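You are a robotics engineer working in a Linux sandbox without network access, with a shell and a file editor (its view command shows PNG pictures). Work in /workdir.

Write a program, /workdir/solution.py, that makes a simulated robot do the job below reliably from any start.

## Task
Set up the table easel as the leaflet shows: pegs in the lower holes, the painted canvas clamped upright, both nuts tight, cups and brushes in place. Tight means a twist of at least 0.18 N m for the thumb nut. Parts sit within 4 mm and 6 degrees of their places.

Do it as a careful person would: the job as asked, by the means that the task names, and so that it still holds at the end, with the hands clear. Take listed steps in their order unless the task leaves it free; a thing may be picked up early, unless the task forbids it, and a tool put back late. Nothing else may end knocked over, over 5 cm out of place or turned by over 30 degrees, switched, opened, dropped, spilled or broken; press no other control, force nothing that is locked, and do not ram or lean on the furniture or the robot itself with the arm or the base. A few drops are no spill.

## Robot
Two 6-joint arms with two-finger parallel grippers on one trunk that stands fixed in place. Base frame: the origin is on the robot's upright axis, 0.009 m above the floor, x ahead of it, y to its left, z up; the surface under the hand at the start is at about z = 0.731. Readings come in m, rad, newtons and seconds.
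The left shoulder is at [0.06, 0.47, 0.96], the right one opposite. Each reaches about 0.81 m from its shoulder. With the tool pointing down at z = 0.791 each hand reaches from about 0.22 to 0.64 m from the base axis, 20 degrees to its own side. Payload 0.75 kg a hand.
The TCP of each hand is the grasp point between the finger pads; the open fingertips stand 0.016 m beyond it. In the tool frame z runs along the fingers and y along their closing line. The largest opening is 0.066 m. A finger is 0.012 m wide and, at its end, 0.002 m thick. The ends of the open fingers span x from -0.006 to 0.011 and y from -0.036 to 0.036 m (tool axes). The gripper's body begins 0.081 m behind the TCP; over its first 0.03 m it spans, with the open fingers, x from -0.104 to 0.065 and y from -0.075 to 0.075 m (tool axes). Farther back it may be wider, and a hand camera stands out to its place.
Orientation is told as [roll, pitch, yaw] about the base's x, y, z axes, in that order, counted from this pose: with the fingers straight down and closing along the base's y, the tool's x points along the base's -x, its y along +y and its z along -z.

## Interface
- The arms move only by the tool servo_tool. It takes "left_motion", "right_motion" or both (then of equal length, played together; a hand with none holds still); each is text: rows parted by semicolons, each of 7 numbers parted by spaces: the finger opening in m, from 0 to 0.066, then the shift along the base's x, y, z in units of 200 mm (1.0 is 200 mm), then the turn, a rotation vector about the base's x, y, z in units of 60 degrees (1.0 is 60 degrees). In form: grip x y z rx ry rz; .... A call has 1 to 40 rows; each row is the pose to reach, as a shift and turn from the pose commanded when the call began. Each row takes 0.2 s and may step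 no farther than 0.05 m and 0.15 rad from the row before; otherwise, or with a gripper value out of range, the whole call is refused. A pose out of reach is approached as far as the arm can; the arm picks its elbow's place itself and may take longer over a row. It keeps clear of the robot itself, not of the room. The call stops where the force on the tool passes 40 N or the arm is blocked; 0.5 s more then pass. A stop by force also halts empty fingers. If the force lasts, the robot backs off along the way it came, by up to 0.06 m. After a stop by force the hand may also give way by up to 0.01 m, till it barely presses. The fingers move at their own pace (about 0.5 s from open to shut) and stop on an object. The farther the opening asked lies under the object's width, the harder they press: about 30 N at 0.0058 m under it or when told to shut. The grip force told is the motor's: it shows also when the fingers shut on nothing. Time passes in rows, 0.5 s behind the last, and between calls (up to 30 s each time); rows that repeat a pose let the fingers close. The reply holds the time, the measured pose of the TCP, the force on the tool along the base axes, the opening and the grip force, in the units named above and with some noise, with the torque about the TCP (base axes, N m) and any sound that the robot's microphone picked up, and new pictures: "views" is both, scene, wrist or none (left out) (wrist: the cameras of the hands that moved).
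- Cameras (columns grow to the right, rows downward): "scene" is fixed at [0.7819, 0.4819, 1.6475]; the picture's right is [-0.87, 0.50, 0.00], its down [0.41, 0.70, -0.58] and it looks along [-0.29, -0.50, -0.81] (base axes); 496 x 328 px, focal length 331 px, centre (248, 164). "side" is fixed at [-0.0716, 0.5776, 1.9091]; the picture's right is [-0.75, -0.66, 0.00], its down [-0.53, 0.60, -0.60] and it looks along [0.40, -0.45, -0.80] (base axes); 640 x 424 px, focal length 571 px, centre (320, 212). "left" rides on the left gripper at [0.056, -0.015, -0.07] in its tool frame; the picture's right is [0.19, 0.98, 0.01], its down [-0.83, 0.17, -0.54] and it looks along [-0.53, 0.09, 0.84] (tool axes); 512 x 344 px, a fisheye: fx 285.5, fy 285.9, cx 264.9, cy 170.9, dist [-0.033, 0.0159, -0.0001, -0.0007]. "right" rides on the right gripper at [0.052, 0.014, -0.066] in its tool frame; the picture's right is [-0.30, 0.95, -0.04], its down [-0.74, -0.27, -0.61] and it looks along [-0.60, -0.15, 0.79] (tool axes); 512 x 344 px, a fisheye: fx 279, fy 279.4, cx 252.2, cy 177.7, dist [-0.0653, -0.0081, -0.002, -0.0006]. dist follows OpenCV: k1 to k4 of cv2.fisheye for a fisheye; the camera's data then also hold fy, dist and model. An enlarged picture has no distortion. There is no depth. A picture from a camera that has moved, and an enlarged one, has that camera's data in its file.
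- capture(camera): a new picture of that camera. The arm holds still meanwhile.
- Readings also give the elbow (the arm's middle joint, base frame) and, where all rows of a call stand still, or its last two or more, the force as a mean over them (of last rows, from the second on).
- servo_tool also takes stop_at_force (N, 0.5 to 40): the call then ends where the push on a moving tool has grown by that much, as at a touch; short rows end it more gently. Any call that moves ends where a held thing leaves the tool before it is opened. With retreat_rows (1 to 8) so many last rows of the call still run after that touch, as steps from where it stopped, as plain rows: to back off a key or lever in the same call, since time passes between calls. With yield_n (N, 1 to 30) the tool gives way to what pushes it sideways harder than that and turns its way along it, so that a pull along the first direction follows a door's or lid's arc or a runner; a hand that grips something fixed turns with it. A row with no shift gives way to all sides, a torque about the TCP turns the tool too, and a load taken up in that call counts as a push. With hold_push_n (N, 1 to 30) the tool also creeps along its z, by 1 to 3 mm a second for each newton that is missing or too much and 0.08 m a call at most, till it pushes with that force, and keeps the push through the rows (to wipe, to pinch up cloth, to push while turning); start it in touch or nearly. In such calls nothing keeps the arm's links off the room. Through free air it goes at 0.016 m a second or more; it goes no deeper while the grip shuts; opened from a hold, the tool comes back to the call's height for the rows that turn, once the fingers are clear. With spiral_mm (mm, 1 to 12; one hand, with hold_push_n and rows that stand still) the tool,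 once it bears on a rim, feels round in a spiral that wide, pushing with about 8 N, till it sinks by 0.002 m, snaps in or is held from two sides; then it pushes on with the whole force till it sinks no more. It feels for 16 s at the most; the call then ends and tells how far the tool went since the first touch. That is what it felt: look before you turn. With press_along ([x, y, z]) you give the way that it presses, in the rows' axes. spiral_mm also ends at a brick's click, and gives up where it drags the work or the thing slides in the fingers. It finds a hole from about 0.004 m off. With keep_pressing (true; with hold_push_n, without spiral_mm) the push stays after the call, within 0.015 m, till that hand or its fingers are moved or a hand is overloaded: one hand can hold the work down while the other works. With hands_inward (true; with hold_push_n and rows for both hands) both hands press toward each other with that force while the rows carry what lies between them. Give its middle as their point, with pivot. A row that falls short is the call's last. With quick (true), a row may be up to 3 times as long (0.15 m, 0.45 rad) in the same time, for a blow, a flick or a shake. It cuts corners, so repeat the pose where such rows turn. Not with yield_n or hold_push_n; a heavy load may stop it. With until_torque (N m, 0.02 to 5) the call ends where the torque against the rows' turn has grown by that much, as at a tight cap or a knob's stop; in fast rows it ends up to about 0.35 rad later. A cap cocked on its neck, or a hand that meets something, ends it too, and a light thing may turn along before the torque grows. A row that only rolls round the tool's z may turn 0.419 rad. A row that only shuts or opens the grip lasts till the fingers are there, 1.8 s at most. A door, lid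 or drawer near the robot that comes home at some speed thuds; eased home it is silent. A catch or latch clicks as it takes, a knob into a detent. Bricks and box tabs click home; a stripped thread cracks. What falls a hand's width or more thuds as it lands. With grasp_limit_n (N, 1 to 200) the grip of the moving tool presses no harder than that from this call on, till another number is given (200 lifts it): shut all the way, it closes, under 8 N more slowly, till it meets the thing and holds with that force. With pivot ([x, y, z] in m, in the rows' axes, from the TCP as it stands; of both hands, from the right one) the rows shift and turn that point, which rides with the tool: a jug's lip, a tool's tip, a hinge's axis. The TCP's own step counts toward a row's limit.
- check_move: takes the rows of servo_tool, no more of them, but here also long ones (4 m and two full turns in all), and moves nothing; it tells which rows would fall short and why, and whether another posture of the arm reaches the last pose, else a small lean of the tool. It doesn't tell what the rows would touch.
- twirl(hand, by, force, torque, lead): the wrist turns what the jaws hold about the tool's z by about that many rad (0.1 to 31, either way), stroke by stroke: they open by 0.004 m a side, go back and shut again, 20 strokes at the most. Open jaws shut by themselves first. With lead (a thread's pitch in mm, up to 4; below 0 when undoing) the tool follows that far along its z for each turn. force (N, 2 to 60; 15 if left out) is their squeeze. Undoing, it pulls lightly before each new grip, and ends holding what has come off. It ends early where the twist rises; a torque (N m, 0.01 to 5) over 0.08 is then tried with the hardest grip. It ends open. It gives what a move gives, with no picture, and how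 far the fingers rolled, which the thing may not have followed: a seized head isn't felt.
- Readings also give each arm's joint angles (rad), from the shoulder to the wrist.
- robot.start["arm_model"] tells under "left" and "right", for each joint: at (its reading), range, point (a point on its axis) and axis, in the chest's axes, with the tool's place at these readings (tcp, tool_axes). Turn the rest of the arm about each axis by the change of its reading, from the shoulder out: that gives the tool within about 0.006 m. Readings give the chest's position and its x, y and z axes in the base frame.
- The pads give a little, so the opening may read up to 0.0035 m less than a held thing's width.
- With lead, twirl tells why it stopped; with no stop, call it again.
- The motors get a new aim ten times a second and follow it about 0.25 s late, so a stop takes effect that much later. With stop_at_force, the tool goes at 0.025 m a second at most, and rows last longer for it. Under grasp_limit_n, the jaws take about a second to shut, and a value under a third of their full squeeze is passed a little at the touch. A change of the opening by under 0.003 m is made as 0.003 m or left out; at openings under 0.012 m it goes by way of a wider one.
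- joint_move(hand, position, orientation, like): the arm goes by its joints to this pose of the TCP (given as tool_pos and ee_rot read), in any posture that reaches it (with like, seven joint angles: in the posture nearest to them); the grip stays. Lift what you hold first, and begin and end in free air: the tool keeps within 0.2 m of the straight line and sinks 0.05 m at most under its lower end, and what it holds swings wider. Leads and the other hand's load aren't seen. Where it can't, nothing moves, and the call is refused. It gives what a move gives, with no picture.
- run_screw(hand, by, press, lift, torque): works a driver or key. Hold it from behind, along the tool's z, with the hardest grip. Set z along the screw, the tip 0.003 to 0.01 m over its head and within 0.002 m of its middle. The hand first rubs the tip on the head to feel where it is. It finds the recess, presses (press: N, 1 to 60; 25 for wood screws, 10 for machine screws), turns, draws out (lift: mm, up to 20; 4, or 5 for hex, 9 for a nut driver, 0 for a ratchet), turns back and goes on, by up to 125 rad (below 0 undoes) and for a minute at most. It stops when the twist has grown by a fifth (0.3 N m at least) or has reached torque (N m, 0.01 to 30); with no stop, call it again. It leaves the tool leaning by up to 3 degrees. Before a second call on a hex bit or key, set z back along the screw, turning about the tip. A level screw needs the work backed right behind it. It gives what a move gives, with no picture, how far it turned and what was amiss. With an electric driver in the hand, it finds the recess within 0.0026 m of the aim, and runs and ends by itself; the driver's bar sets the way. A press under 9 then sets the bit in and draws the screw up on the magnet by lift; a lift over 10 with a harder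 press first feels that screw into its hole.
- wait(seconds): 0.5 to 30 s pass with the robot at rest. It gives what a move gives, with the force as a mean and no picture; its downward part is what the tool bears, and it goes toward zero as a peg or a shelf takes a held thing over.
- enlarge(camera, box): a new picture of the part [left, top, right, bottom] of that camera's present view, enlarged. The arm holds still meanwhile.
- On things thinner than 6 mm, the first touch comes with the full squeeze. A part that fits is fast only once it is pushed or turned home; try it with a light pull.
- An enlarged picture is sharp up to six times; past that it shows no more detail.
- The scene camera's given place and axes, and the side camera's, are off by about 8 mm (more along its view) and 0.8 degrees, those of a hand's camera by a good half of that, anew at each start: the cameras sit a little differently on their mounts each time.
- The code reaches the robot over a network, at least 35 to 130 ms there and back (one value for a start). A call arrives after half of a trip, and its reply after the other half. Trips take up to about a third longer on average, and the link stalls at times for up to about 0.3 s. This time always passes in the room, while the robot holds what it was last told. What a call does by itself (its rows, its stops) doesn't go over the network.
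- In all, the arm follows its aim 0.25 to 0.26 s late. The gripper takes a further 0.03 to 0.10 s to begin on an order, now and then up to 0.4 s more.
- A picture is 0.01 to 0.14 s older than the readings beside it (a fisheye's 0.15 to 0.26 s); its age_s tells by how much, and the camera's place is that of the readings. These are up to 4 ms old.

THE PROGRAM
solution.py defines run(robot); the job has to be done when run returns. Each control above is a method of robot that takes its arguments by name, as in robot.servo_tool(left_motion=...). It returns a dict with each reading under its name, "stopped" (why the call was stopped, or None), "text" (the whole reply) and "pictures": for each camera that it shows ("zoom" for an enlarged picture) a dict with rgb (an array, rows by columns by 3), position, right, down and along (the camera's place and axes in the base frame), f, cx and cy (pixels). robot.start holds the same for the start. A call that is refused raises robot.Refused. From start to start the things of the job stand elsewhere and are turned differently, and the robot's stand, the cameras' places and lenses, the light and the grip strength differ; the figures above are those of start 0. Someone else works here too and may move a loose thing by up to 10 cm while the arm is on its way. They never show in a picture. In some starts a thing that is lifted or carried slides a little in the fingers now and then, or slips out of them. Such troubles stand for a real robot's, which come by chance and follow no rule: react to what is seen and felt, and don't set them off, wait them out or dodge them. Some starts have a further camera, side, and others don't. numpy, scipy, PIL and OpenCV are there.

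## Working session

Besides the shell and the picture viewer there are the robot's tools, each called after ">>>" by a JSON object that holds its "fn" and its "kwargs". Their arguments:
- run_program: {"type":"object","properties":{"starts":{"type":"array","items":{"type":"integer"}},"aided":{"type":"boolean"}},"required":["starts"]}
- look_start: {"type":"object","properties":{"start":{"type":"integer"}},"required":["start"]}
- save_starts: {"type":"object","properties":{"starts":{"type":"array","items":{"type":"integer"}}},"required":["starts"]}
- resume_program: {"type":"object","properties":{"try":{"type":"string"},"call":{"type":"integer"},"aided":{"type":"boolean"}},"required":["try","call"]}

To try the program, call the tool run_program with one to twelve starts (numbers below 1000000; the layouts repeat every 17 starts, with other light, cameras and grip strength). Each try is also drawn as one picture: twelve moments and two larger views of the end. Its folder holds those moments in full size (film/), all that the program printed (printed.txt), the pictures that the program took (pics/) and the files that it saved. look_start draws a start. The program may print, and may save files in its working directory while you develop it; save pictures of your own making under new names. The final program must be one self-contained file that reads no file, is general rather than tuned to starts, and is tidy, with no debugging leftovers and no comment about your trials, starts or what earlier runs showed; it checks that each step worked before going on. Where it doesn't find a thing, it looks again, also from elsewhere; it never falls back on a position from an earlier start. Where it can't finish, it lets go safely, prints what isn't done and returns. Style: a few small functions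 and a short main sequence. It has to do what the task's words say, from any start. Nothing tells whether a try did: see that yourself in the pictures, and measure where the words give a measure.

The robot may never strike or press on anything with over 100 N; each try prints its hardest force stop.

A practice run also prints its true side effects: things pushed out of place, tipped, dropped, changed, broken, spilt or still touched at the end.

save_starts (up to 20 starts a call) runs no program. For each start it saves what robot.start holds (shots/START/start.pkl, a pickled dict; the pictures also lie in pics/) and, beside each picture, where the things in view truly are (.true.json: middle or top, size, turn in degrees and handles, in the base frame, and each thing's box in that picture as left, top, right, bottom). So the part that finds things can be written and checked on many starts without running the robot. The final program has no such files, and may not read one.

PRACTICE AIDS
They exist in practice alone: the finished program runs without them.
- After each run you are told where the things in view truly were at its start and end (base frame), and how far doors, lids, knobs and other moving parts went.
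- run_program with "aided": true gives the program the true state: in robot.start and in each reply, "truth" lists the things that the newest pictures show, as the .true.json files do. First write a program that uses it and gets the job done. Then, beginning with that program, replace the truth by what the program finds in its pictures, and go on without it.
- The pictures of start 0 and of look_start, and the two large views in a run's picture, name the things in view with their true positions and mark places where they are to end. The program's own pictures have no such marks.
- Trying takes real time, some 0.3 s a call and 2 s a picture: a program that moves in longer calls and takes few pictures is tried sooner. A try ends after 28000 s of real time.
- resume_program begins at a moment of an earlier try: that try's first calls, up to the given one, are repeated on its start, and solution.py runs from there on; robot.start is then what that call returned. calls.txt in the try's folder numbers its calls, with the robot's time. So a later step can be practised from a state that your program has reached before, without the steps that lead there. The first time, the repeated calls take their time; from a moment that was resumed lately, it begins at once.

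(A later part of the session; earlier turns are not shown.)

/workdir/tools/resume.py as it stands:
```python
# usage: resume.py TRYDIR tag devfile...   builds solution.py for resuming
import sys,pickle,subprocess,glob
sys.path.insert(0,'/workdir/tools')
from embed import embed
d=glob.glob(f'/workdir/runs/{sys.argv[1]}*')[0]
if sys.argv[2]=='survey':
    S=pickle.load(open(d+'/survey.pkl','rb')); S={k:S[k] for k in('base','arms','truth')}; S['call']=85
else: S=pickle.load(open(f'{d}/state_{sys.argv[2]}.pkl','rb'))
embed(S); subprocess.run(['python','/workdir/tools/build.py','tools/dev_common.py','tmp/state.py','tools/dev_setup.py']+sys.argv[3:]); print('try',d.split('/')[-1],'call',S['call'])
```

View /workdir/tmp/m.png

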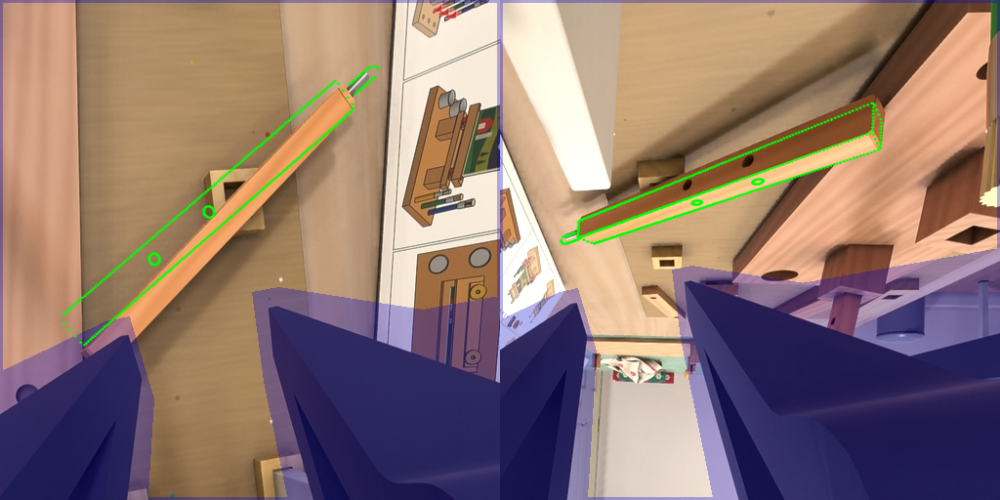

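```bash
cd /workdir && wc -l src/* && cat tools/full.sh tools/go.sh tools/sum.sh && cat src/a_geometry.py src/b_parts.py
```

```text
  253 src/a_geometry.py
  102 src/b_parts.py
  247 src/c_arm.py
  235 src/d_vision.py
  155 src/e_plan.py
  185 src/ee_grips.py
  285 src/f_bench.py
  137 src/g_search.py
  262 src/h_skills.py
   86 src/i_nuts.py
   51 src/j_main.py
 1998 total
#!/bin/bash
cd /workdir; python tools/build.py tools/dev_common.py tools/dev_setup.py tools/dev_trace.py $@
#!/bin/bash
# go.sh TRY tag "steps"
echo "KS = [$3]" > /workdir/tmp/ks.py
python /workdir/tools/resume.py $1 $2 tools/dev_trace.py tmp/ks.py $4
#!/bin/bash
for d in /workdir/runs/$1_*; do echo "== $(basename $d) $(tail -2 $d/printed.txt | tr '\n' ' ' | cut -c1-200)"; grep -h "TROUBLE\|CALL\|Error" $d/log.txt | sed "s/'_run_module_as_main', //; s/'_run_code', //; s/'<module>', //; s/'run', //; s/'install', //; s/'//g" | cut -c1-${2:-150} | head -${3:-12}; done
import contextlib
import functools

import cv2
import numpy as np
from scipy.linalg import block_diag
from scipy.optimize import least_squares
from scipy.spatial.distance import cdist
from scipy.spatial.transform import Rotation

MM = 0.001
DEG = np.pi / 180
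X, Y, Z = np.eye(3)


# ---------------------------------------------------------------- poses

def turn(vector):
    """Rotation matrix of a rotation vector."""
    return cv2.Rodrigues(np.asarray(vector, float))[0]


def turn_of(matrix):
    """Rotation vector of a rotation matrix."""
    return Rotation.from_matrix(matrix[:3, :3]).as_rotvec()


def pose(place=(0, 0, 0), axes=None):
    result = np.eye(4)
    result[:3, 3] = place
    if axes is not None:
        result[:3, :3] = axes
    return result


def flat_pose(x, y, z, yaw=0.0):
    return pose((x, y, z), turn(Z * yaw))


def inverse(p):
    return pose(-p[:3, :3].T @ p[:3, 3], p[:3, :3].T)


def carry(p, points):
    """Points given in the frame p, told in the frame that p is given in."""
    return np.asarray(points, float) @ p[:3, :3].T + p[:3, 3]


def shifted(p, shift):
    return pose(p[:3, 3] + shift, p[:3, :3])


def nudged(p, twist, about=None):
    """p turned by twist[3:] about a point (its origin if none), then shifted by twist[:3]."""
    about = p[:3, 3] if about is None else about
    r = turn(twist[3:])
    return pose(r @ (p[:3, 3] - about) + about + twist[:3], r @ p[:3, :3])


def squared(p):
    """p without the skew that rounding leaves in its axes."""
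    return pose(p[:3, 3], turn(turn_of(p)))


def twist_to(start, end):
    return np.r_[end[:3, 3] - start[:3, 3], turn_of(end[:3, :3] @ start[:3, :3].T)]


def yaw_of(p):
    return np.arctan2(p[1, 0], p[0, 0])


def roll_pitch_yaw(axes):
    rest = turn(-Z * yaw_of(axes)) @ axes
    return np.arctan2([-rest[1, 2], -rest[2, 0], axes[1, 0]], [rest[1, 1], rest[0, 0], axes[0, 0]]).tolist()


def norm(v):
    return np.linalg.norm(v, axis=-1)


def unit(v):
    v = np.asarray(v, float)
    return v / (norm(v)[..., None] + 1e-12)


def wrapped(angle, period=2 * np.pi):
    return (angle + period / 2) % period - period / 2


# ---------------------------------------------------------------- shapes

class Shape:
    """A part as a camera sees it (points on its edges) and as boxes that fill it. Built in mm."""

    def __init__(self):
        self.rows = np.zeros((0, 17))   # point, tangent, two face normals, radius, dark side, weight
        self.boxes = []                 # middle and half sizes of boxes that hold it
        self.cores = []                 # the same of boxes that it fills
        self.spots = np.zeros((0, 3))   # where it has a telling colour
        self.blunt = 0.4 * MM           # how far its edges may seem to lie from these
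        self.tint = None                # how that colour departs from the mat's

    def edge(self, a, b, face, other=None, dark=(0, 0, 0), radius=0.0, gap=3.0):
        a, b = np.array(a, float), np.array(b, float)
        count = max(1, int(round(norm(b - a) / gap)))
        points = a + (b - a) * ((np.arange(count) + 0.5) / count)[:, None]
        rest = np.r_[unit(b - a), face, face if other is None else other, radius * MM, dark, 6 / (count + 5)]
        self.rows = np.vstack([self.rows, np.c_[points * MM, np.tile(rest, (count, 1))]])
        return self

    def solid(self, low, high, filled=1):
        low, high = np.array([low, high], float) * MM
        self.boxes.append((pose((low + high) / 2), (high - low) / 2))
        self.cores.append((pose((low + high) / 2), (high - low) / 2 * filled))
        return self

    def join(self, other, at):
        rows = other.rows.copy()
        rows[:, :3] = carry(at, rows[:, :3])
        for column in (3, 6, 9, 13):
            rows[:, column:column + 3] = rows[:, column:column + 3] @ at[:3, :3].T
        self.rows = np.vstack([self.rows, rows])
        self.boxes += [(at @ middle, half) for middle, half in other.boxes]
        self.cores += [(at @ middle, half) for middle, half in other.cores]
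        self.spots, self.tint = carry(at, other.spots), other.tint
        return self

    def coloured(self, tint, radii, *heights):
        angles = np.arange(6) * 60 * DEG
        self.spots = np.array([(*np.multiply(radii, (np.cos(a), np.sin(a))), z) for a in angles for z in heights]) * MM
        self.tint = tint
        return self

    def prism(self, section, x0, x1, gap=4.0):
        """Edges of a bar along x whose section runs counter-clockwise in (y, z)."""
        corners = np.c_[np.zeros(len(section)), section]
        ahead = np.roll(corners, -1, 0)
        faces = np.cross(unit(ahead - corners), X)
        for a, b, face, before in zip(corners, ahead, faces, np.roll(faces, 1, 0)):
            self.edge(a + X * x0, a + X * x1, face, before, gap=gap * 1.5)
            self.edge(a + X * x0, b + X * x0, face, -X, gap=gap / 2)
            self.edge(a + X * x1, b + X * x1, face, X, gap=gap / 2)
        return self

    def block(self, low, high, gap=4.0):
        (x0, y0, z0), (x1, y1, z1) = low, high
        return self.prism([(y0, z0), (y1, z0), (y1, z1), (y0, z1)], x0, x1, gap).solid(low, high)

    def slot(self, x, y, z, length, width, dark=True):
        """A rectangle in a level face: the rim of a hole, unless it isn't dark inside."""
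        corners = np.array([(-1, -1, 0), (1, -1, 0), (1, 1, 0), (-1, 1, 0)]) * (length / 2, width / 2, 0)
        for a, b in zip(corners, np.roll(corners, -1, 0)):
            self.edge(a + (x, y, z), b + (x, y, z), Z, dark=-unit(a + b) * dark, gap=1.5)
        return self

    def ring(self, centre, radius, face=Z, wall=False, dark=False, count=20):
        """A circle in a face: the rim of a hole, or with wall that of a cylinder's end."""
        u = unit(np.cross(face, (0.3, 0.5, 0.8)))
        v = np.cross(face, u)
        for angle in np.arange(count) * 2 * np.pi / count:
            out = u * np.cos(angle) + v * np.sin(angle)
            point, tangent = np.array(centre) + out * radius, np.cross(face, out) * 0.1
            self.edge(point - tangent, point + tangent, face, out if wall else face, -out * dark)
        return self

    def rod(self, z0, z1, radius, gap=2.0):
        """A cylinder along z, with both its flanks."""
        for side in (radius, -radius):
            self.edge((0, 0, z0 + 1.5), (0, 0, z1 - 1.5), Z, radius=side, gap=gap)
        return self.solid((-radius, -radius, z0), (radius, radius, z1), (0.7, 0.7, 1))

    def outline(self, eye):
        """Edge points that face an eye (in the part's frame): point, tangent, dark side, weight."""
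        point, tangent, face, other, radius, dark, weight = np.split(self.rows, [3, 6, 9, 12, 13, 16], 1)
        sight = unit(eye - point)
        point = point + radius * unit(np.cross(tangent, sight))
        less, more = np.sort([(face * sight).sum(1), (other * sight).sum(1)], 0)
        keep = ((less > 0.15) | (less * more < 0) | (radius[:, 0] != 0)) & (norm(np.cross(tangent, sight)) > 0.2)
        return point[keep], tangent[keep], dark[keep], weight[keep, 0]

    def hides(self, eye, points, grow=-0.3 * MM):
        """Which points (in the part's frame) lie behind the part, seen from the eye."""
        hidden = np.zeros(len(points), bool)
        for middle, half in self.cores:
            start = carry(inverse(middle), eye)
            sight = (points - eye) @ middle[:3, :3] + 1e-12
            a, b = (-half - grow - start) / sight, (half + grow - start) / sight
            enter, leave = np.minimum(a, b).max(1), np.maximum(a, b).min(1)
            hidden |= (enter < leave) & (enter < 1) & (leave > 0)
        return hidden


# ---------------------------------------------------------------- pictures

class View:
    """A picture, its lens and the pose of its camera."""

    def __init__(self, picture):
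        self.rgb = np.ascontiguousarray(picture["rgb"])
        u, _, v = np.linalg.svd(np.array([picture["right"], picture["down"], picture["along"]]).T)
        self.pose = pose(picture["position"], u @ v)
        self.focus = np.array([picture["f"], picture.get("fy", picture["f"])])
        self.centre = np.array([picture["cx"], picture["cy"]]) - 0.5
        self.dist = np.array(picture["dist"]) if picture.get("model") == "fisheye" else None
        self.size = np.array(self.rgb.shape[1::-1])
        self.free = np.ones(self.rgb.shape[:2], np.uint8)
        self.cast = np.zeros(2)                             # the mat's colour in this picture
        self.doubt = np.diag([0.25, 0.25, 4]) * MM ** 2     # of the camera's place, in its own axes

    def bend(self, angle):
        return angle * (1 + np.polyval(np.r_[self.dist[::-1], 0], angle ** 2))

    def pixels(self, points):
        local = (np.asarray(points) - self.pose[:3, 3]) @ self.pose[:3, :3]
        if self.dist is None:
            flat = local[..., :2] / np.maximum(local[..., 2:], 1e-6)
        else:
            off = norm(local[..., :2]) + 1e-12
            angle = np.arctan2(off, local[..., 2])
            flat = local[..., :2] * (np.where(angle < 1.2, self.bend(angle), 9) / off)[..., None]
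        return flat * self.focus + self.centre

    def rays(self, pixels):
        flat = (np.asarray(pixels, float) - self.centre) / self.focus
        off = norm(flat) + 1e-12
        if self.dist is None:
            angle = np.arctan(off)
        else:
            table = np.linspace(0, 1.3, 600)
            angle = np.interp(off, self.bend(table), table)
        local = np.concatenate([flat * (np.sin(angle) / off)[..., None], np.cos(angle)[..., None]], -1)
        return local @ self.pose[:3, :3].T

    def blurred(self, sigma):
        return blur(self, round(3 * np.log2(max(sigma / 0.7, 1))))

    def shows(self, pixels):
        return sample(self.free, pixels, cv2.INTER_NEAREST, cv2.BORDER_CONSTANT) > 0


@functools.lru_cache(24)
def blur(view, grade):
    return cv2.GaussianBlur(np.float32(view.rgb), (0, 0), 0.7 * 2 ** (grade / 3))


def sample(image, pixels, how=cv2.INTER_LINEAR, border=cv2.BORDER_REPLICATE):
    """The image's values at an array of (column, row) places."""
    flat = np.clip(pixels, -1e4, 1e4).reshape(-1, 2).astype(np.float32)
    count = len(flat)
    grid = np.resize(flat, (count // 1024 + 1, 1024, 2)) if count else np.zeros((1, 1, 2), np.float32)
    values = cv2.remap(image, grid, None, how, borderMode=border)
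    return values.reshape((-1,) + image.shape[2:])[:count].reshape(pixels.shape[:-1] + image.shape[2:])


# ---------------------------------------------------------------- the kit (mm)
# A part's frame: x along the easel toward its brush end, y toward its back, z up from the part's foot.

FEET, PLATE, SOCKET_FLOOR, SOCKET_HEIGHT = 1.3, 20.2, 2.6, 38
SOCKETS = [pose(np.array([x, -5.6, PLATE]) * MM, turn(-X * 10 * DEG)) for x in (-60, 60)]
CUP_PLACES = [(-122, -35), (-122, 35)]
BRUSH_PLACES = {"yellow brush": (126, -46), "green brush": (126, 0), "blue brush": (126, 46)}
CUP_DEPTH, BRUSH_DEPTH = 13, 14
PEG_HOLES, SHOULDER, STUD_TIP = (59, 99), 212.2, 235


def base_shape():
    shape = Shape().block((-148, -75, 0), (148, 75, PLATE), gap=5)
    socket = Shape().prism([(-16.8, -3), (16.8, 3), (16.8, SOCKET_HEIGHT), (-16.8, SOCKET_HEIGHT)], -18.85, 18.85, 3)
    socket.solid((-18.85, -16.8, 0), (18.85, 16.8, SOCKET_HEIGHT)).slot(0, 0, SOCKET_HEIGHT, 18.2, 14.1)
    for place in SOCKETS:
        shape.join(socket, place)
    for place in CUP_PLACES:
        shape.ring((*place, PLATE), 17.0, dark=True, count=40)
    for place in BRUSH_PLACES.values():
        shape.ring((*place, PLATE), 5.9, dark=True)
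    return shape


def upright_shape():
    shape = Shape().block((-8.9, -6.9, 2), (8.9, 6.9, 204.5), 3).rod(SHOULDER, STUD_TIP, 3, gap=1.5)
    shape.solid((-6.6, -4.5, 204.5), (6.6, 4.5, SHOULDER))
    shape.slot(0, 0, SHOULDER, 13.2, 9, dark=False).ring((0, 0, STUD_TIP), 2, wall=True, count=10)
    for height in PEG_HOLES:
        for side in (1, -1):
            shape.ring((0, 6.9 * side, height), 2.9, Y * side, dark=True)
    return shape


def rail_shape(section, solids, holes_at, top):
    shape = Shape().prism(section, -87.8, 87.8, 3)
    for y0, y1, z0, z1 in solids:
        shape.solid((-87.8, y0, z0), (87.8, y1, z1))
    return shape.slot(-60, holes_at, top, 19.6, 15.6).slot(60, holes_at, top, 19.6, 15.6)


def head_rail_shape():
    shape = Shape().block((-77.9, -10.9, 0), (77.9, 10.9, 11.9), 3)
    return shape.ring((-60, 0, 11.9), 4.45, dark=True).ring((60, 0, 11.9), 4.45, dark=True)


def peg_shape():
    shape = Shape().rod(0, 16, 3, gap=1).rod(16, 34, 7, gap=1).coloured((0.55, 0.02), 3, 21, 28)
    return shape.ring((0, 0, 0), 2.5, -Z, True, count=10).ring((0, 0, 16), 7, -Z, True).ring((0, 0, 34), 5.5, Z, True)


def nut_shape():
    corners = [(13.5 * np.cos(angle), 13.5 * np.sin(angle)) for angle in np.arange(12) * 30 * DEG]
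    shape = Shape().join(Shape().prism(corners, 4, 15, 4), pose(axes=turn(-Y * 90 * DEG)))
    shape.coloured((0.08, 0.45), 8, 14)
    return shape.ring((0, 0, 15), 3.3, dark=True).solid((-13.3, -13.3, 0), (13.3, 13.3, 15), (0.7, 0.7, 1))


def cup_shape():
    shape = Shape().rod(0, 38, 16.8).ring((0, 0, 0.7), 16.3, -Z, True, count=40)
    shape.ring((0, 0, 1.3), 15.7, count=40).blunt = 0.8 * MM
    shape.cores = [(flat_pose(0, 0, 19 * MM, angle) @ pose(X * 15.9 * MM), np.array([0.5, 4.5, 19]) * MM)
                   for angle in np.arange(12) * 30 * DEG]
    return shape.ring((0, 0, 38), 17.4, Z, True, count=40).coloured((-0.15, -0.23), 9, 35)


def brush_shape(height, radius, tint):
    shape = Shape().rod(0, height - 36, 6).rod(height - 29, height - 13, radius).ring((0, 0, 0.5), 5.5, -Z, True)
    shape.ring((0, 0, height - 36), 6, -Z, True).ring((0, 0, height), radius + 0.6, Z, True)
    shape.coloured(tint, 1, *range(21, height - 36, 14))
    return shape.solid((-radius, -radius, height - 36), (radius, radius, height), (0.7, 0.7, 1))


def mat_shape():
    """The project board with the holders that are fixed on it: x away from the robot, z up from its face."""
    shape = Shape().block((-170, -400, -6), (170, 400, 0), 8)
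    for x, ys, depth, width in ((125, (100, -40), 30, 34), (35, (-210, -275, -340), 28, 28),
                                (-135, (-200, -255), 22, 22), (135, (-275,), 28, 166)):
        for y in ys:
            shape.block((x - depth / 2, y - width / 2, 0), (x + depth / 2, y + width / 2, 12), 10)
    return shape


BASE, MAT = base_shape(), mat_shape()
SHAPES = {
    "upright": upright_shape(),
    "cross rail": rail_shape([(-14, 0), (14, 0), (14, 13.9), (-14, 13.9)], [(-14, 14, 0, 13.9)], 0, 13.9),
    "ledge": rail_shape([(-24, 0), (24, 0), (24, 13.9), (-14, 13.9), (-14, 20.8), (-24, 20.8)],
                        [(-24, 24, 0, 13.9), (-24, -14, 0, 20.8)], 10, 13.9),
    "clamp": rail_shape([(-22.4, 0), (-16.4, 0), (-16.4, 6), (16.5, 6), (16.5, 0), (22.4, 0), (22.4, 19.9), (-22.4, 19.9)],
                        [(-22.4, 22.4, 6, 19.9), (-22.4, -16.4, 0, 8), (16.5, 22.4, 0, 8)], 6.5, 19.9),
    "head rail": head_rail_shape(),
    "peg": peg_shape(),
    "canvas": Shape().block((-74.8, -6, 0), (74.8, 6, 100), 3).coloured((-0.12, -0.17), (60, 0), 98),
    "nut": nut_shape(),
    "cup": cup_shape(),
    "yellow brush": brush_shape(101, 5, (0.14, 0.55)),
    "green brush": brush_shape(111, 6.5, (-0.5, 0.25)),
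    "blue brush": brush_shape(121, 8, (-0.36, -0.52)),
}
```

```bash
cd /workdir && cat src/c_arm.py src/d_vision.py
```

```text
# ---------------------------------------------------------------- arms

TOOL_DOWN = np.diag([-1.0, 1.0, -1.0])
UPPER_ARM, FOREARM, HAND = np.array([0.0596, 0.0, 0.3]), 0.3, 0.1997
LOWEST = np.array([-2.6, -1.6, 0.4, -2.95, 0.22, -2.97])
HIGHEST = np.array([2.6, 1.17, 2.9, 2.95, 2.1, 2.97])
STIFFNESS = np.array([60, 265, 227, 78, 60, 20])       # of the joints, in N m per rad
WIDE_OPEN = 0.066
FREE_SIGHT = turn(-Y * 17 * DEG)        # the middle of what a hand camera sees past its fingers


def hinge(axis, angles, place=(0, 0, 0)):
    """Poses at one place, turned about the y (1) or z (2) axis by each of the angles."""
    poses = np.tile(pose(place), np.shape(angles) + (1, 1))
    a, b = (axis + 1) % 3, (axis + 2) % 3
    poses[..., a, a] = poses[..., b, b] = np.cos(angles)
    poses[..., b, a] = np.sin(angles)
    poses[..., a, b] = -np.sin(angles)
    return poses


def links(joints, shoulder):
    """Poses of the forearm, the wrist's two links and the tool."""
    q = np.moveaxis(np.asarray(joints), -1, 0)
    forearm = hinge(2, q[0], shoulder) @ hinge(1, q[1]) @ hinge(1, q[2], UPPER_ARM)
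    fork = forearm @ hinge(2, q[3], Z * FOREARM)
    wrist = fork @ hinge(1, q[4])
    return forearm, fork, wrist, wrist @ hinge(2, q[5], Z * HAND)


def joints_for(tools, shoulder):
    """Joints that give these tool poses, with the elbow up and the wrist bent forward."""
    wrist = tools[..., :3, 3] - HAND * tools[..., :3, 2] - shoulder
    upper, crank = norm(UPPER_ARM), np.arctan2(UPPER_ARM[0], UPPER_ARM[2])
    bend = np.arccos(np.clip((norm(wrist) ** 2 - upper ** 2 - FOREARM ** 2) / (2 * upper * FOREARM), -1, 1))
    waist = np.arctan2(wrist[..., 1], wrist[..., 0])
    lean = (np.arctan2(norm(wrist[..., :2]), wrist[..., 2]) - crank
            - np.arctan2(FOREARM * np.sin(bend), upper + FOREARM * np.cos(bend)))
    rest = hinge(1, -lean - bend - crank) @ hinge(2, -waist) @ tools
    return np.stack([waist, lean, bend + crank, np.arctan2(rest[..., 1, 2], rest[..., 0, 2]),
                     np.arccos(np.clip(rest[..., 2, 2], -1, 1)),
                     np.arctan2(rest[..., 2, 1], -rest[..., 2, 0])], -1)


def leeway(joints):
    """How far (rad) the joint nearest to a limit is from it."""
    return np.minimum(joints - LOWEST, HIGHEST - joints).min(-1)


def mechanics(joints):
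    """The tool's twist for a turn of each joint, and gravity's torque (N m) on each."""
    forearm, fork, _, tool = links(joints + np.vstack([np.zeros(6), np.eye(6) * 1e-5]), np.zeros(3))
    height = 0.9 * forearm[:, 2, 3] + 0.95 * fork[:, 2, 3] + 0.35 * tool[:, 2, 3]
    spin = (tool[1:, :3, :3] @ tool[0, :3, :3].T)[:, (2, 0, 1), (1, 2, 0)]
    return np.c_[tool[1:, :3, 3] - tool[0, :3, 3], spin].T / 1e-5, 9.81 * (height[1:] - height[0]) / 1e-5


class Lag:
    """How far each motor's aim lies from its joint, through sag and friction. It is learnt as the arm moves."""

    def __init__(self):
        # mrad for each joint: sag by load, friction, friction by load, and a rest that drifts
        self.values = np.ravel([(0, 2.5, 2.5, 15, 9, 0), (2.5, 7, 2.5, 3.5, 3, 3), (0, 1, 0.8, 0, 0, 0), [0] * 6]) / 1000
        self.doubt = np.diag(np.ravel([(0, 0.5, 0.8, 6, 6, 0), (1, 3, 2, 1, 1, 1), (0, 0.3, 0.6, 0, 0, 0), [1] * 6]) ** 2) / 1e6

    def terms(self, joints, way):
        load = mechanics(joints)[1]
        return np.hstack([np.diag(term) for term in (load, way, way * abs(load), np.ones(6))])

    def __call__(self, joints, way):
        return self.terms(joints, way) @ self.values

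    def learn(self, joints, way, seen, moved):
        """Take in the lag seen after the joints have moved by so much through free air."""
        scatter = np.linalg.solve(mechanics(joints)[0], np.diag(np.repeat([0.0008, 0.002], 3)))
        noise = scatter @ scatter.T + np.diag(np.where(moved * way > 0.003, 0.001, 0.03) ** 2)
        self.doubt[18:, 18:] += np.eye(6) * 1e-6 * min(norm(moved), 1)
        terms = self.terms(joints, way)
        gain = np.linalg.solve(terms @ self.doubt @ terms.T + noise, terms @ self.doubt).T
        self.values += gain @ np.clip(seen - terms @ self.values, -0.015, 0.015)
        self.doubt -= gain @ terms @ self.doubt


class Arm:
    """One arm. Its joints and poses are the true ones: the readings, corrected by calibrate()."""

    def __init__(self, robot, name, reply):
        self.robot, self.name, self.reply = robot, name, reply
        self.side = 1 if name == "left" else -1
        self.told_shoulder = np.add(robot.start["chest position"], robot.start["arm_model"][name]["point"][1])
        self.lens = View(robot.start["pictures"][name])
        self.told_mount = inverse(self.told_tool()) @ self.lens.pose
        self.correct(np.zeros(15))
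        self.lag, self.way, self.push = Lag(), np.zeros(6), np.zeros(6)
        self.aim, self.sure = self.told_joints(), False
        self.opening, self.casts = WIDE_OPEN, []

    def correct(self, errors):
        """Take over the offsets of the joints (6), the shoulder (3) and the camera (6)."""
        self.offsets = errors[:6]
        self.shoulder = self.told_shoulder + errors[6:9]
        self.mount = nudged(self.told_mount, errors[9:])

    def reading(self, what):
        return np.array(self.reply[f"{self.name}_{what}"])

    def told_tool(self):
        return pose(self.reading("tool_pos"), Rotation.from_euler("xyz", self.reading("ee_rot")).as_matrix() @ TOOL_DOWN)

    def told_joints(self):
        return joints_for(self.told_tool(), self.told_shoulder)

    @property
    def joints(self):
        return self.told_joints() + self.offsets

    @property
    def pose(self):
        return self.tool_at(self.joints)

    def tool_at(self, joints):
        return links(joints, self.shoulder)[-1]

    def camera_for(self, told_joints):
        return self.tool_at(told_joints + self.offsets) @ self.mount

    def solve(self, tools):
        return joints_for(np.asarray(tools), self.shoulder)

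    def send(self, aims, **options):
        """Play motor aims as rows. Tells whether they ran to their end."""
        tools = links(np.array([self.aim, *aims]), self.told_shoulder)[-1]
        rows = [np.r_[self.opening, twist_to(tools[0], tool) / np.repeat([0.2, np.pi / 3], 3)] for tool in tools[1:]]
        text = "; ".join(" ".join(f"{value:.6f}" for value in row) for row in rows)
        self.reply.update(self.robot.servo_tool(**{f"{self.name}_motion": text}, **options))
        self.aim = aims[-1]
        ended = not self.reply["stopped"] and norm(tools[-1][:3, 3] - self.reading("tool_pos")) < 0.06
        if not ended:
            self.way, self.push = np.zeros((2, 6))
            self.aim, self.sure = self.aim_for(self.joints), False
        return ended

    def hop(self, aim):
        """Set the motors' aims outright. This scatters less than rows do, but is for small steps in free air."""
        tool = links(aim, self.told_shoulder)[-1]
        self.reply.update(self.robot.joint_move(
            hand=self.name, position=tool[:3, 3].tolist(), like=self.reading("joint angles").tolist(),
            orientation=roll_pitch_yaw(tool[:3, :3] @ TOOL_DOWN)))
        self.aim, self.sure = aim, True

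    def aim_for(self, joints):
        return joints - self.offsets + self.lag(joints, self.way) + self.push @ mechanics(joints)[0] / STIFFNESS

    def bear(self, force, point):
        """From the next move on, push with this force at this point."""
        self.push = np.r_[force, np.cross(point - self.pose[:3, 3], force)]

    def relax(self):
        """Stop pressing on whatever the hand touches."""
        self.way, self.push = np.zeros((2, 6))
        self.send(self.in_rows(self.aim, [self.aim_for(self.joints)], 0.02))

    def aims_along(self, path):
        """Motor aims that lead the joints along a path in spite of sag and friction."""
        held, aims = self.joints, []
        for joints in path:
            moves = abs(joints - held) > 0.0012
            self.way = np.where(moves, np.sign(joints - held), self.way)
            held = np.where(moves, joints, held)
            aims.append(self.aim_for(joints))
        return aims

    def in_rows(self, start, goals, step):
        """Joint values from start through the goals, no farther apart than step (m) at the tool."""
        rows = []
        for goal in goals:
            tools = self.tool_at(np.linspace(start, goal, 21))
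            shift = norm(np.diff(tools[:, :3, 3], axis=0)).max()
            swing = np.sqrt((np.diff(tools[:, :3, :3], axis=0) ** 2).sum((1, 2)).max() / 2)
            count = int(20 * max(shift / step, swing / min(3.2 * step + 0.04, 0.145))) + 1
            rows += list(np.linspace(start, goal, count + 1)[1:])
            start = goal
        return rows

    def follow(self, path, step=0.04, rows=20, **options):
        """Move through a list of joint values."""
        if not self.sure:
            self.hop(self.aim_for(self.joints))
        aims = self.aims_along(self.in_rows(self.joints, path, step))
        aims = self.in_rows(self.aim, aims, 0.049)
        return all(self.send(aims[first:first + rows], **options) for first in range(0, len(aims), rows))

    def learn(self, before):
        self.lag.learn(self.joints, self.way, self.aim - self.told_joints(), self.joints - before)

    def travel(self, path, step=0.04):
        """Move through free air, slowing down at the end."""
        before, goal = [self.joints, *path][-2:]
        near = [goal + (before - goal) * min(rest / abs(before - goal).max(), 1) for rest in (0.05, 0.012)]
        done = self.follow([*path[:-1], *near, goal], step)
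        if done:
            self.learn(before)
        return done

    def line(self, goal, step=0.01):
        """Joint values along a straight way from the tool's present pose."""
        start = self.pose
        twist = twist_to(start, goal)
        count = int(max(norm(twist[:3]), 0.2 * norm(twist[3:])) / step) + 1
        return self.solve([nudged(start, twist * (k + 1) / count) for k in range(count)])

    def slide(self, goal, step=0.01):
        return self.follow(self.line(goal), step)

    def settle(self, goal, direction, tip, within, tries=8):
        """Come up to the goal along a direction until a point of the tool is that near to its line."""
        joints = self.solve(goal)
        back = self.solve(shifted(goal, -direction * 0.004)) - joints
        back += np.sign(back) * np.maximum(0.006 - abs(back), 0)
        for _ in range(tries):
            miss = carry(self.pose, tip) - carry(goal, tip)
            if norm(np.cross(miss, direction)) < within and abs(miss @ direction) < 2 * MM:
                return True
            self.follow([joints + back])
            before, self.way = self.joints, -np.sign(back)
            self.hop(self.aim_for(joints))
            self.learn(before)
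        return False

    def grip(self, opening, **options):
        self.opening = opening
        self.send([self.aim] * 2, **options)

    def picture(self, box=None):
        """A picture from the hand camera, or an enlarged part of one, with the camera's true pose."""
        self.reply.update(self.robot.wait(seconds=0.5))
        if box is None:
            view = View(self.robot.capture(camera=self.name)["pictures"][self.name])
        else:
            view = View(self.robot.enlarge(camera=self.name, box=[int(v) for v in box])["pictures"]["zoom"])
        view.arm, view.opening = self, float(self.reading("width"))
        view.told_joints = joints_for(view.pose @ inverse(self.told_mount), self.told_shoulder)
        view.pose = self.camera_for(view.told_joints)
        mask_fingers(view, self.mount)
        return view


# ---------------------------------------------------------------- seeing

ON_TABLE = [0.005, 0.005, 1e-5, 1e-5, 1e-5, 0.03]
FINGER_SECTIONS = [(16, -6.5, 9.5, 0, 1.5), (-26, -22, 21, 2.5, 20), (-36, -27, 30, 3.5, 24), (-48, -28, 29, 4.5, 26),
                   (-66, -22, 22, 6, 27)]       # z, least and greatest x, least and greatest y from the pad


def mask_fingers(view, mount):
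    """Mark the hand's own fingers and the picture's dark rim as showing nothing."""
    tool = view.pose @ inverse(mount)
    for side in (1, -1):
        rings = [np.array([(x, side * (y + view.opening / 2 / MM), z + 1.5) for x in (x0 - 1.5, x1 + 1.5) for y in (y0 - 1.5, y1 + 1.5)])
                 for z, x0, x1, y0, y1 in FINGER_SECTIONS]
        for near, far in zip(rings, rings[1:]):
            pixels = view.pixels(carry(tool, np.linspace(near, far, 6).reshape(-1, 3) * MM))
            cv2.fillConvexPoly(view.free, cv2.convexHull(np.clip(pixels, -3e4, 3e4).astype(np.int32)), 0)
    view.free[:3] = view.free[-3:] = view.free[:, :3] = view.free[:, -3:] = 0
    if view.dist is not None:
        off = norm(np.dstack(np.meshgrid(*map(np.arange, view.size))) - view.centre)
        view.free[off > 0.88 * view.focus[0]] = 0


def seen_edges(view, shape, at, covers=()):
    """The shape's edge points that a view shows, in the shape's frame: point, tangent, dark side, weight."""
    eye = view.pose[:3, 3]
    edges = shape.outline(carry(inverse(at), eye))
    world = carry(at, edges[0])
    keep = view.shows(view.pixels(world))
    for cover, where, grow in [(shape, at, -0.3 * MM), *((s, p, 1.5 * MM) for s, p in covers)]:
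        keep[keep] = ~cover.hides(carry(inverse(where), eye), carry(inverse(where), world[keep]), grow)
    return [column[keep] for column in edges]


def match_edges(view, shape, at, reach, covers):
    """For each edge point the nearest strong edge across it: point, pixel, normal, weight, clearness, px per m."""
    point, tangent, dark, weight = seen_edges(view, shape, at, covers)
    pixel = view.pixels(carry(at, point))
    along = unit(view.pixels(carry(at, point + tangent * 1e-4)) - pixel)
    normal = along[:, ::-1] * (-1, 1)
    darker = np.sign(((view.pixels(carry(at, point + dark * 1e-4)) - pixel) * normal).sum(1))
    scale = view.focus[0] / np.median(norm(carry(at, point) - view.pose[:3, 3])) if len(point) else 1.0
    span = max(reach * scale, 3.0)
    step = span / 10
    across = np.arange(-11, 12) * step
    line = pixel[:, None] + across[:, None] * normal[:, None]
    image = view.blurred(0.7 * step)
    tones = sum(sample(image, line + k * max(1.5, step) * along[:, None]) for k in (-1, 0, 1)) / 3
    slope = (tones[:, 2:] - tones[:, :-2]) / (2 * min(step, 1)) / (tones.mean((1, 2), keepdims=True) + 12)
    strength = norm(slope) * np.where(darker[:, None] * slope.sum(2) > 0, 0.1, 1)
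    peak = np.zeros(strength.shape, bool)
    peak[:, 1:-1] = (strength[:, 1:-1] >= strength[:, :-2]) & (strength[:, 1:-1] >= strength[:, 2:])
    best = np.clip((np.sqrt(strength) * peak * np.exp(-(across[1:-1] / span) ** 2)).argmax(1), 1, 19)
    each = np.arange(len(best))
    before, top, after = strength[each, best - 1], strength[each, best], strength[each, best + 1]
    offset = across[best + 1] + step * np.clip((before - after) / (2 * (before - 2 * top + after) - 1e-9), -1, 1)
    clear = np.minimum(top / 0.05, 1) ** 2 * peak[each, best]
    return point, pixel + offset[:, None] * normal, normal, weight, clear, scale


class Fit:
    """A shape's pose fitted to the edges in some views, and how well they bear it out.

    spread gives how far it may lie from the guess (3 shifts, 3 turns) in the axes of frame.
    With a slack of 1 each camera may shift as far as its place is in doubt."""

    def __init__(self, views, shape, guess, spread, frame=None, covers=(), reach=8 * MM, slack=1e-6):
        self.frame, self.blunt = squared(guess if frame is None else frame), shape.blunt
        in_frame = squared(inverse(self.frame) @ guess)
        prior = np.linalg.inv(block_diag(np.diag(spread) ** 2, *(slack * view.doubt for view in views)))
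        self.values, self.pose = np.zeros(len(prior)), guess
        for span in reach * np.array([1, 1, 0.7, 0.5, 0.35, 0.25, 0.15]):
            matches = [match_edges(view, shape, self.seen_by(view, k), span, covers) for k, view in enumerate(views)]
            for _ in range(3):
                parts = [self.errors(view, k, matches[k], span) for k, view in enumerate(views)]
                miss, slope, weight, close = map(np.concatenate, zip(*parts))
                knowledge = slope.T @ (slope * weight[:, None])
                self.values -= np.linalg.solve(knowledge + prior, slope.T @ (weight * miss) + prior @ self.values)
                self.pose = self.frame @ nudged(np.eye(4), self.values[:6]) @ in_frame
        self.knowledge, self.count = knowledge[:6, :6], len(close)
        self.support = close.sum() / (self.count + 8)

    def seen_by(self, view, index):
        return shifted(self.pose, view.pose[:3, :3] @ self.values[6 + 3 * index:9 + 3 * index])

    def errors(self, view, index, match, span):
        point, pixel, normal, weight, clear, scale = match
        world = carry(self.seen_by(view, index), point)
        here = view.pixels(world + np.vstack([np.zeros(3), np.eye(3) * 1e-5])[:, None])
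        miss = ((here[0] - pixel) * normal).sum(1)
        by_shift = ((here[1:] - here[0]) * normal).sum(2).T / 1e-5
        slope = np.zeros((len(point), len(self.values)))
        slope[:, :3] = by_shift @ self.frame[:3, :3]
        slope[:, 3:6] = np.cross(carry(inverse(self.frame), world), slope[:, :3])
        slope[:, 6 + 3 * index:9 + 3 * index] = by_shift @ view.pose[:3, :3]
        noise = max(0.3 * span * scale, 0.5)
        close = (abs(miss) < max(0.8, self.blunt * scale)) * np.minimum(3 * clear, 1)
        return miss, slope, weight * clear / (1 + (miss / noise) ** 2) ** 2 / (2 * noise) ** 2, close


def chroma(tones):
    """Colours apart from their brightness: how much redder than green, and how much greener than blue."""
    return -np.diff(np.log(tones + 12))


def likeness(colour, tint):
    """From 0 to 1: how far colours depart from the mat's in the way that the tint does."""
    along, across = colour @ tint, colour @ (tint[1], -tint[0])
    return np.clip((along - 0.6 * abs(across)) / np.dot(tint, tint), 0, 1)


def storey(points):
    return np.round(points[:, 2] / 0.007) * 0.007


class Grid:
    """A level raster over the table on which the evidence of several views is gathered."""

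    def __init__(self, views, low, high, step):
        self.views, self.step, self.levels = views, step, {}
        self.places = np.stack(np.meshgrid(*(np.arange(a, b, step) for a, b in zip(low, high)), indexing="ij"), -1)

    def evidence(self, height):
        """At a height: level edges (cosine and sine of twice their normal's angle), plumb edges and colour."""
        if height not in self.levels:
            points = np.insert(self.places, 2, height, 2)
            total = np.zeros(points.shape[:2] + (6,), np.float32)
            for view in self.views:
                cells = 8 * np.argwhere(view.shows(view.pixels(points[::8, ::8])))
                if len(cells):
                    area = tuple(slice(max(a - 8, 0), b + 8) for a, b in zip(cells.min(0), cells.max(0)))
                    total[area] += self.from_above(view, points[area])
            self.levels[height] = total[..., :5] / (total[..., 5:] + 0.3)
        return self.levels[height]

    def from_above(self, view, points):
        pixels, sight = view.pixels(points), points - view.pose[:3, 3]
        shown = cv2.erode(view.shows(pixels).astype(np.uint8), np.ones((3, 3)))
        scale = view.focus[0] / np.median(norm(sight))
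        flat = cv2.GaussianBlur(sample(view.blurred(0.5 * self.step * scale), pixels), (0, 0), 0.7)
        slope = (cv2.Sobel(flat, -1, 0, 1) + 1j * cv2.Sobel(flat, -1, 1, 0)) / (8 * flat.mean(2, keepdims=True) + 100)
        square = (slope ** 2).sum(2)
        edge = square / (abs(square) + 0.05 ** 2)
        plumb = -(edge * np.exp(-2j * np.arctan2(sight[..., 1], sight[..., 0]))).real
        return np.dstack([edge.real, edge.imag, plumb, chroma(flat) - view.cast, shown]) * shown[..., None]

    def mean_round(self, terms, yaw):
        """For each place the mean of some fields over spots round it. A term is (field, spots, weights)."""
        total = 0
        for field, spots, weights in terms:
            cells = np.round(spots[:, :2] @ turn(-Z * yaw)[:2, :2] / self.step).astype(int)
            kernel = np.zeros(2 * abs(cells).max(0) + 1, np.float32)
            np.add.at(kernel, tuple((cells + abs(cells).max(0)).T), weights(yaw))
            total = total + cv2.filter2D(np.float32(field), -1, kernel, borderType=cv2.BORDER_CONSTANT)
        return total / sum(len(spots) for _, spots, _ in terms)

    def edge_terms(self, shape, floor):
        point, tangent = shape.outline(Z * 9)[:2]
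        level = (abs(tangent[:, 2]) < 0.3) & ~shape.hides(Z * 9, point)
        plumb = shape.rows[abs(shape.rows[:, 5]) > 0.99, :3]
        if len(plumb) > 4 * level.sum():
            field = np.mean([self.evidence(floor + height)[..., 2] for height in np.unique(storey(plumb))[3::4]], 0)
            return [(field, plumb, lambda yaw: 1)]
        terms = []
        for height in np.unique(storey(point[level])):
            here = level & (storey(point) == height)
            angle = np.arctan2(tangent[here, 1], tangent[here, 0])
            if here.sum() > 0.15 * level.sum():
                terms += [(self.evidence(floor + height)[..., k], point[here], lambda yaw, a=angle, f=wave: -2 * f(2 * (a + yaw)))
                          for k, wave in enumerate((np.cos, np.sin))]
        return terms

    def match(self, shape, floor, yaws):
        """For each place how well the evidence bears out that the shape stands there, and at which yaw."""
        edges, spots = self.edge_terms(shape, floor), shape.spots
        colours = [(likeness(self.evidence(floor + height)[..., 3:], shape.tint), spots[storey(spots) == height], lambda yaw: 1)
                   for height in np.unique(storey(spots))]
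        best, best_yaw = np.zeros((2,) + self.places.shape[:2])
        for yaw in yaws:
            score = (self.mean_round(edges, yaw) + 0.1) * (self.mean_round(colours, yaw) if colours else 1)
            best, best_yaw = np.maximum(best, score), np.where(score > best, yaw, best_yaw)
        return best, best_yaw

    def peaks(self, scores, count, apart):
        """The cells of the highest scores that lie apart."""
        scores, found = scores.copy(), []
        for _ in range(count):
            found.append(np.unravel_index(scores.argmax(), scores.shape))
            scores[norm(self.places - self.places[found[-1]]) < apart] = -9
        return found


def search_base(view, middle, span, yaws):
    """The best fit of the base in one view, whose camera need not be calibrated yet."""
    grid = Grid([view], middle[:2] - span - 0.17, middle[:2] + span + 0.17, 3.5 * MM)
    near = abs(grid.places - middle[:2]).max(2) < span
    guesses = []
    for floor in middle[2] + np.array([-0.024, -0.012, 0, 0.012, 0.024]):
        scores, best_yaws = grid.match(BASE, floor, yaws)
        cell = grid.peaks(scores * near, 1, 0)[0]
        guesses.append((scores[cell], flat_pose(*grid.places[cell], floor, best_yaws[cell])))
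    guesses = [guess for _, guess in sorted(guesses, key=lambda g: -g[0])[:2]]
    if np.ptp(yaws) > np.pi:
        guesses += [guess @ flat_pose(0, 0, 0, np.pi) for guess in guesses]
    fits = [Fit([view], BASE, guess, [0.02] * 3 + [0.06] * 3, reach=9 * MM) for guess in guesses]
    fits = [Fit([view], BASE, fit.pose, [0.02] * 3 + [0.06] * 3, reach=5 * MM) for fit in fits]
    return max(fits, key=lambda fit: fit.support)


def search_mat(views, floor):
    grid = Grid(views, (0.1, -0.7), (0.85, 0.7), 4 * MM)
    scores, yaws = grid.match(MAT, floor, np.arange(-20, 20, 0.5) * DEG)
    cell = grid.peaks(scores, 1, 0)[0]
    return Fit(views, MAT, flat_pose(*grid.places[cell], floor, yaws[cell]), ON_TABLE)


def calibrate(arms, sightings, base):
    """Fit both arms' errors and the base's pose to (view, base seen from its camera, knowledge)."""
    expected = np.r_[[0.02] * 3, [0.035] * 3, [0.008] * 3, [0.004] * 3, [0.008] * 3]
    scatter = np.diag(np.repeat([0.15 * MM, 0.0008], 3) ** 2)
    weights = [np.linalg.cholesky(np.linalg.inv(np.linalg.inv(knowledge + np.eye(6)) + scatter)).T
               for _, _, knowledge in sightings]

    def misses(values):
        for arm, errors in zip(arms, values[6:].reshape(2, 15)):
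            arm.correct(errors * expected)
        where = nudged(base, values[:6] * 0.01)
        seen = [weight @ twist_to(np.eye(4), inverse(where) @ view.arm.camera_for(view.told_joints) @ from_camera)
                for (view, from_camera, _), weight in zip(sightings, weights)]
        return np.r_[np.ravel(seen), values[6:], where[:2, 2] / 0.002]

    values = least_squares(misses, np.zeros(36), loss="soft_l1", f_scale=2.0).x
    misses(values)
    return nudged(base, values[:6] * 0.01)
```

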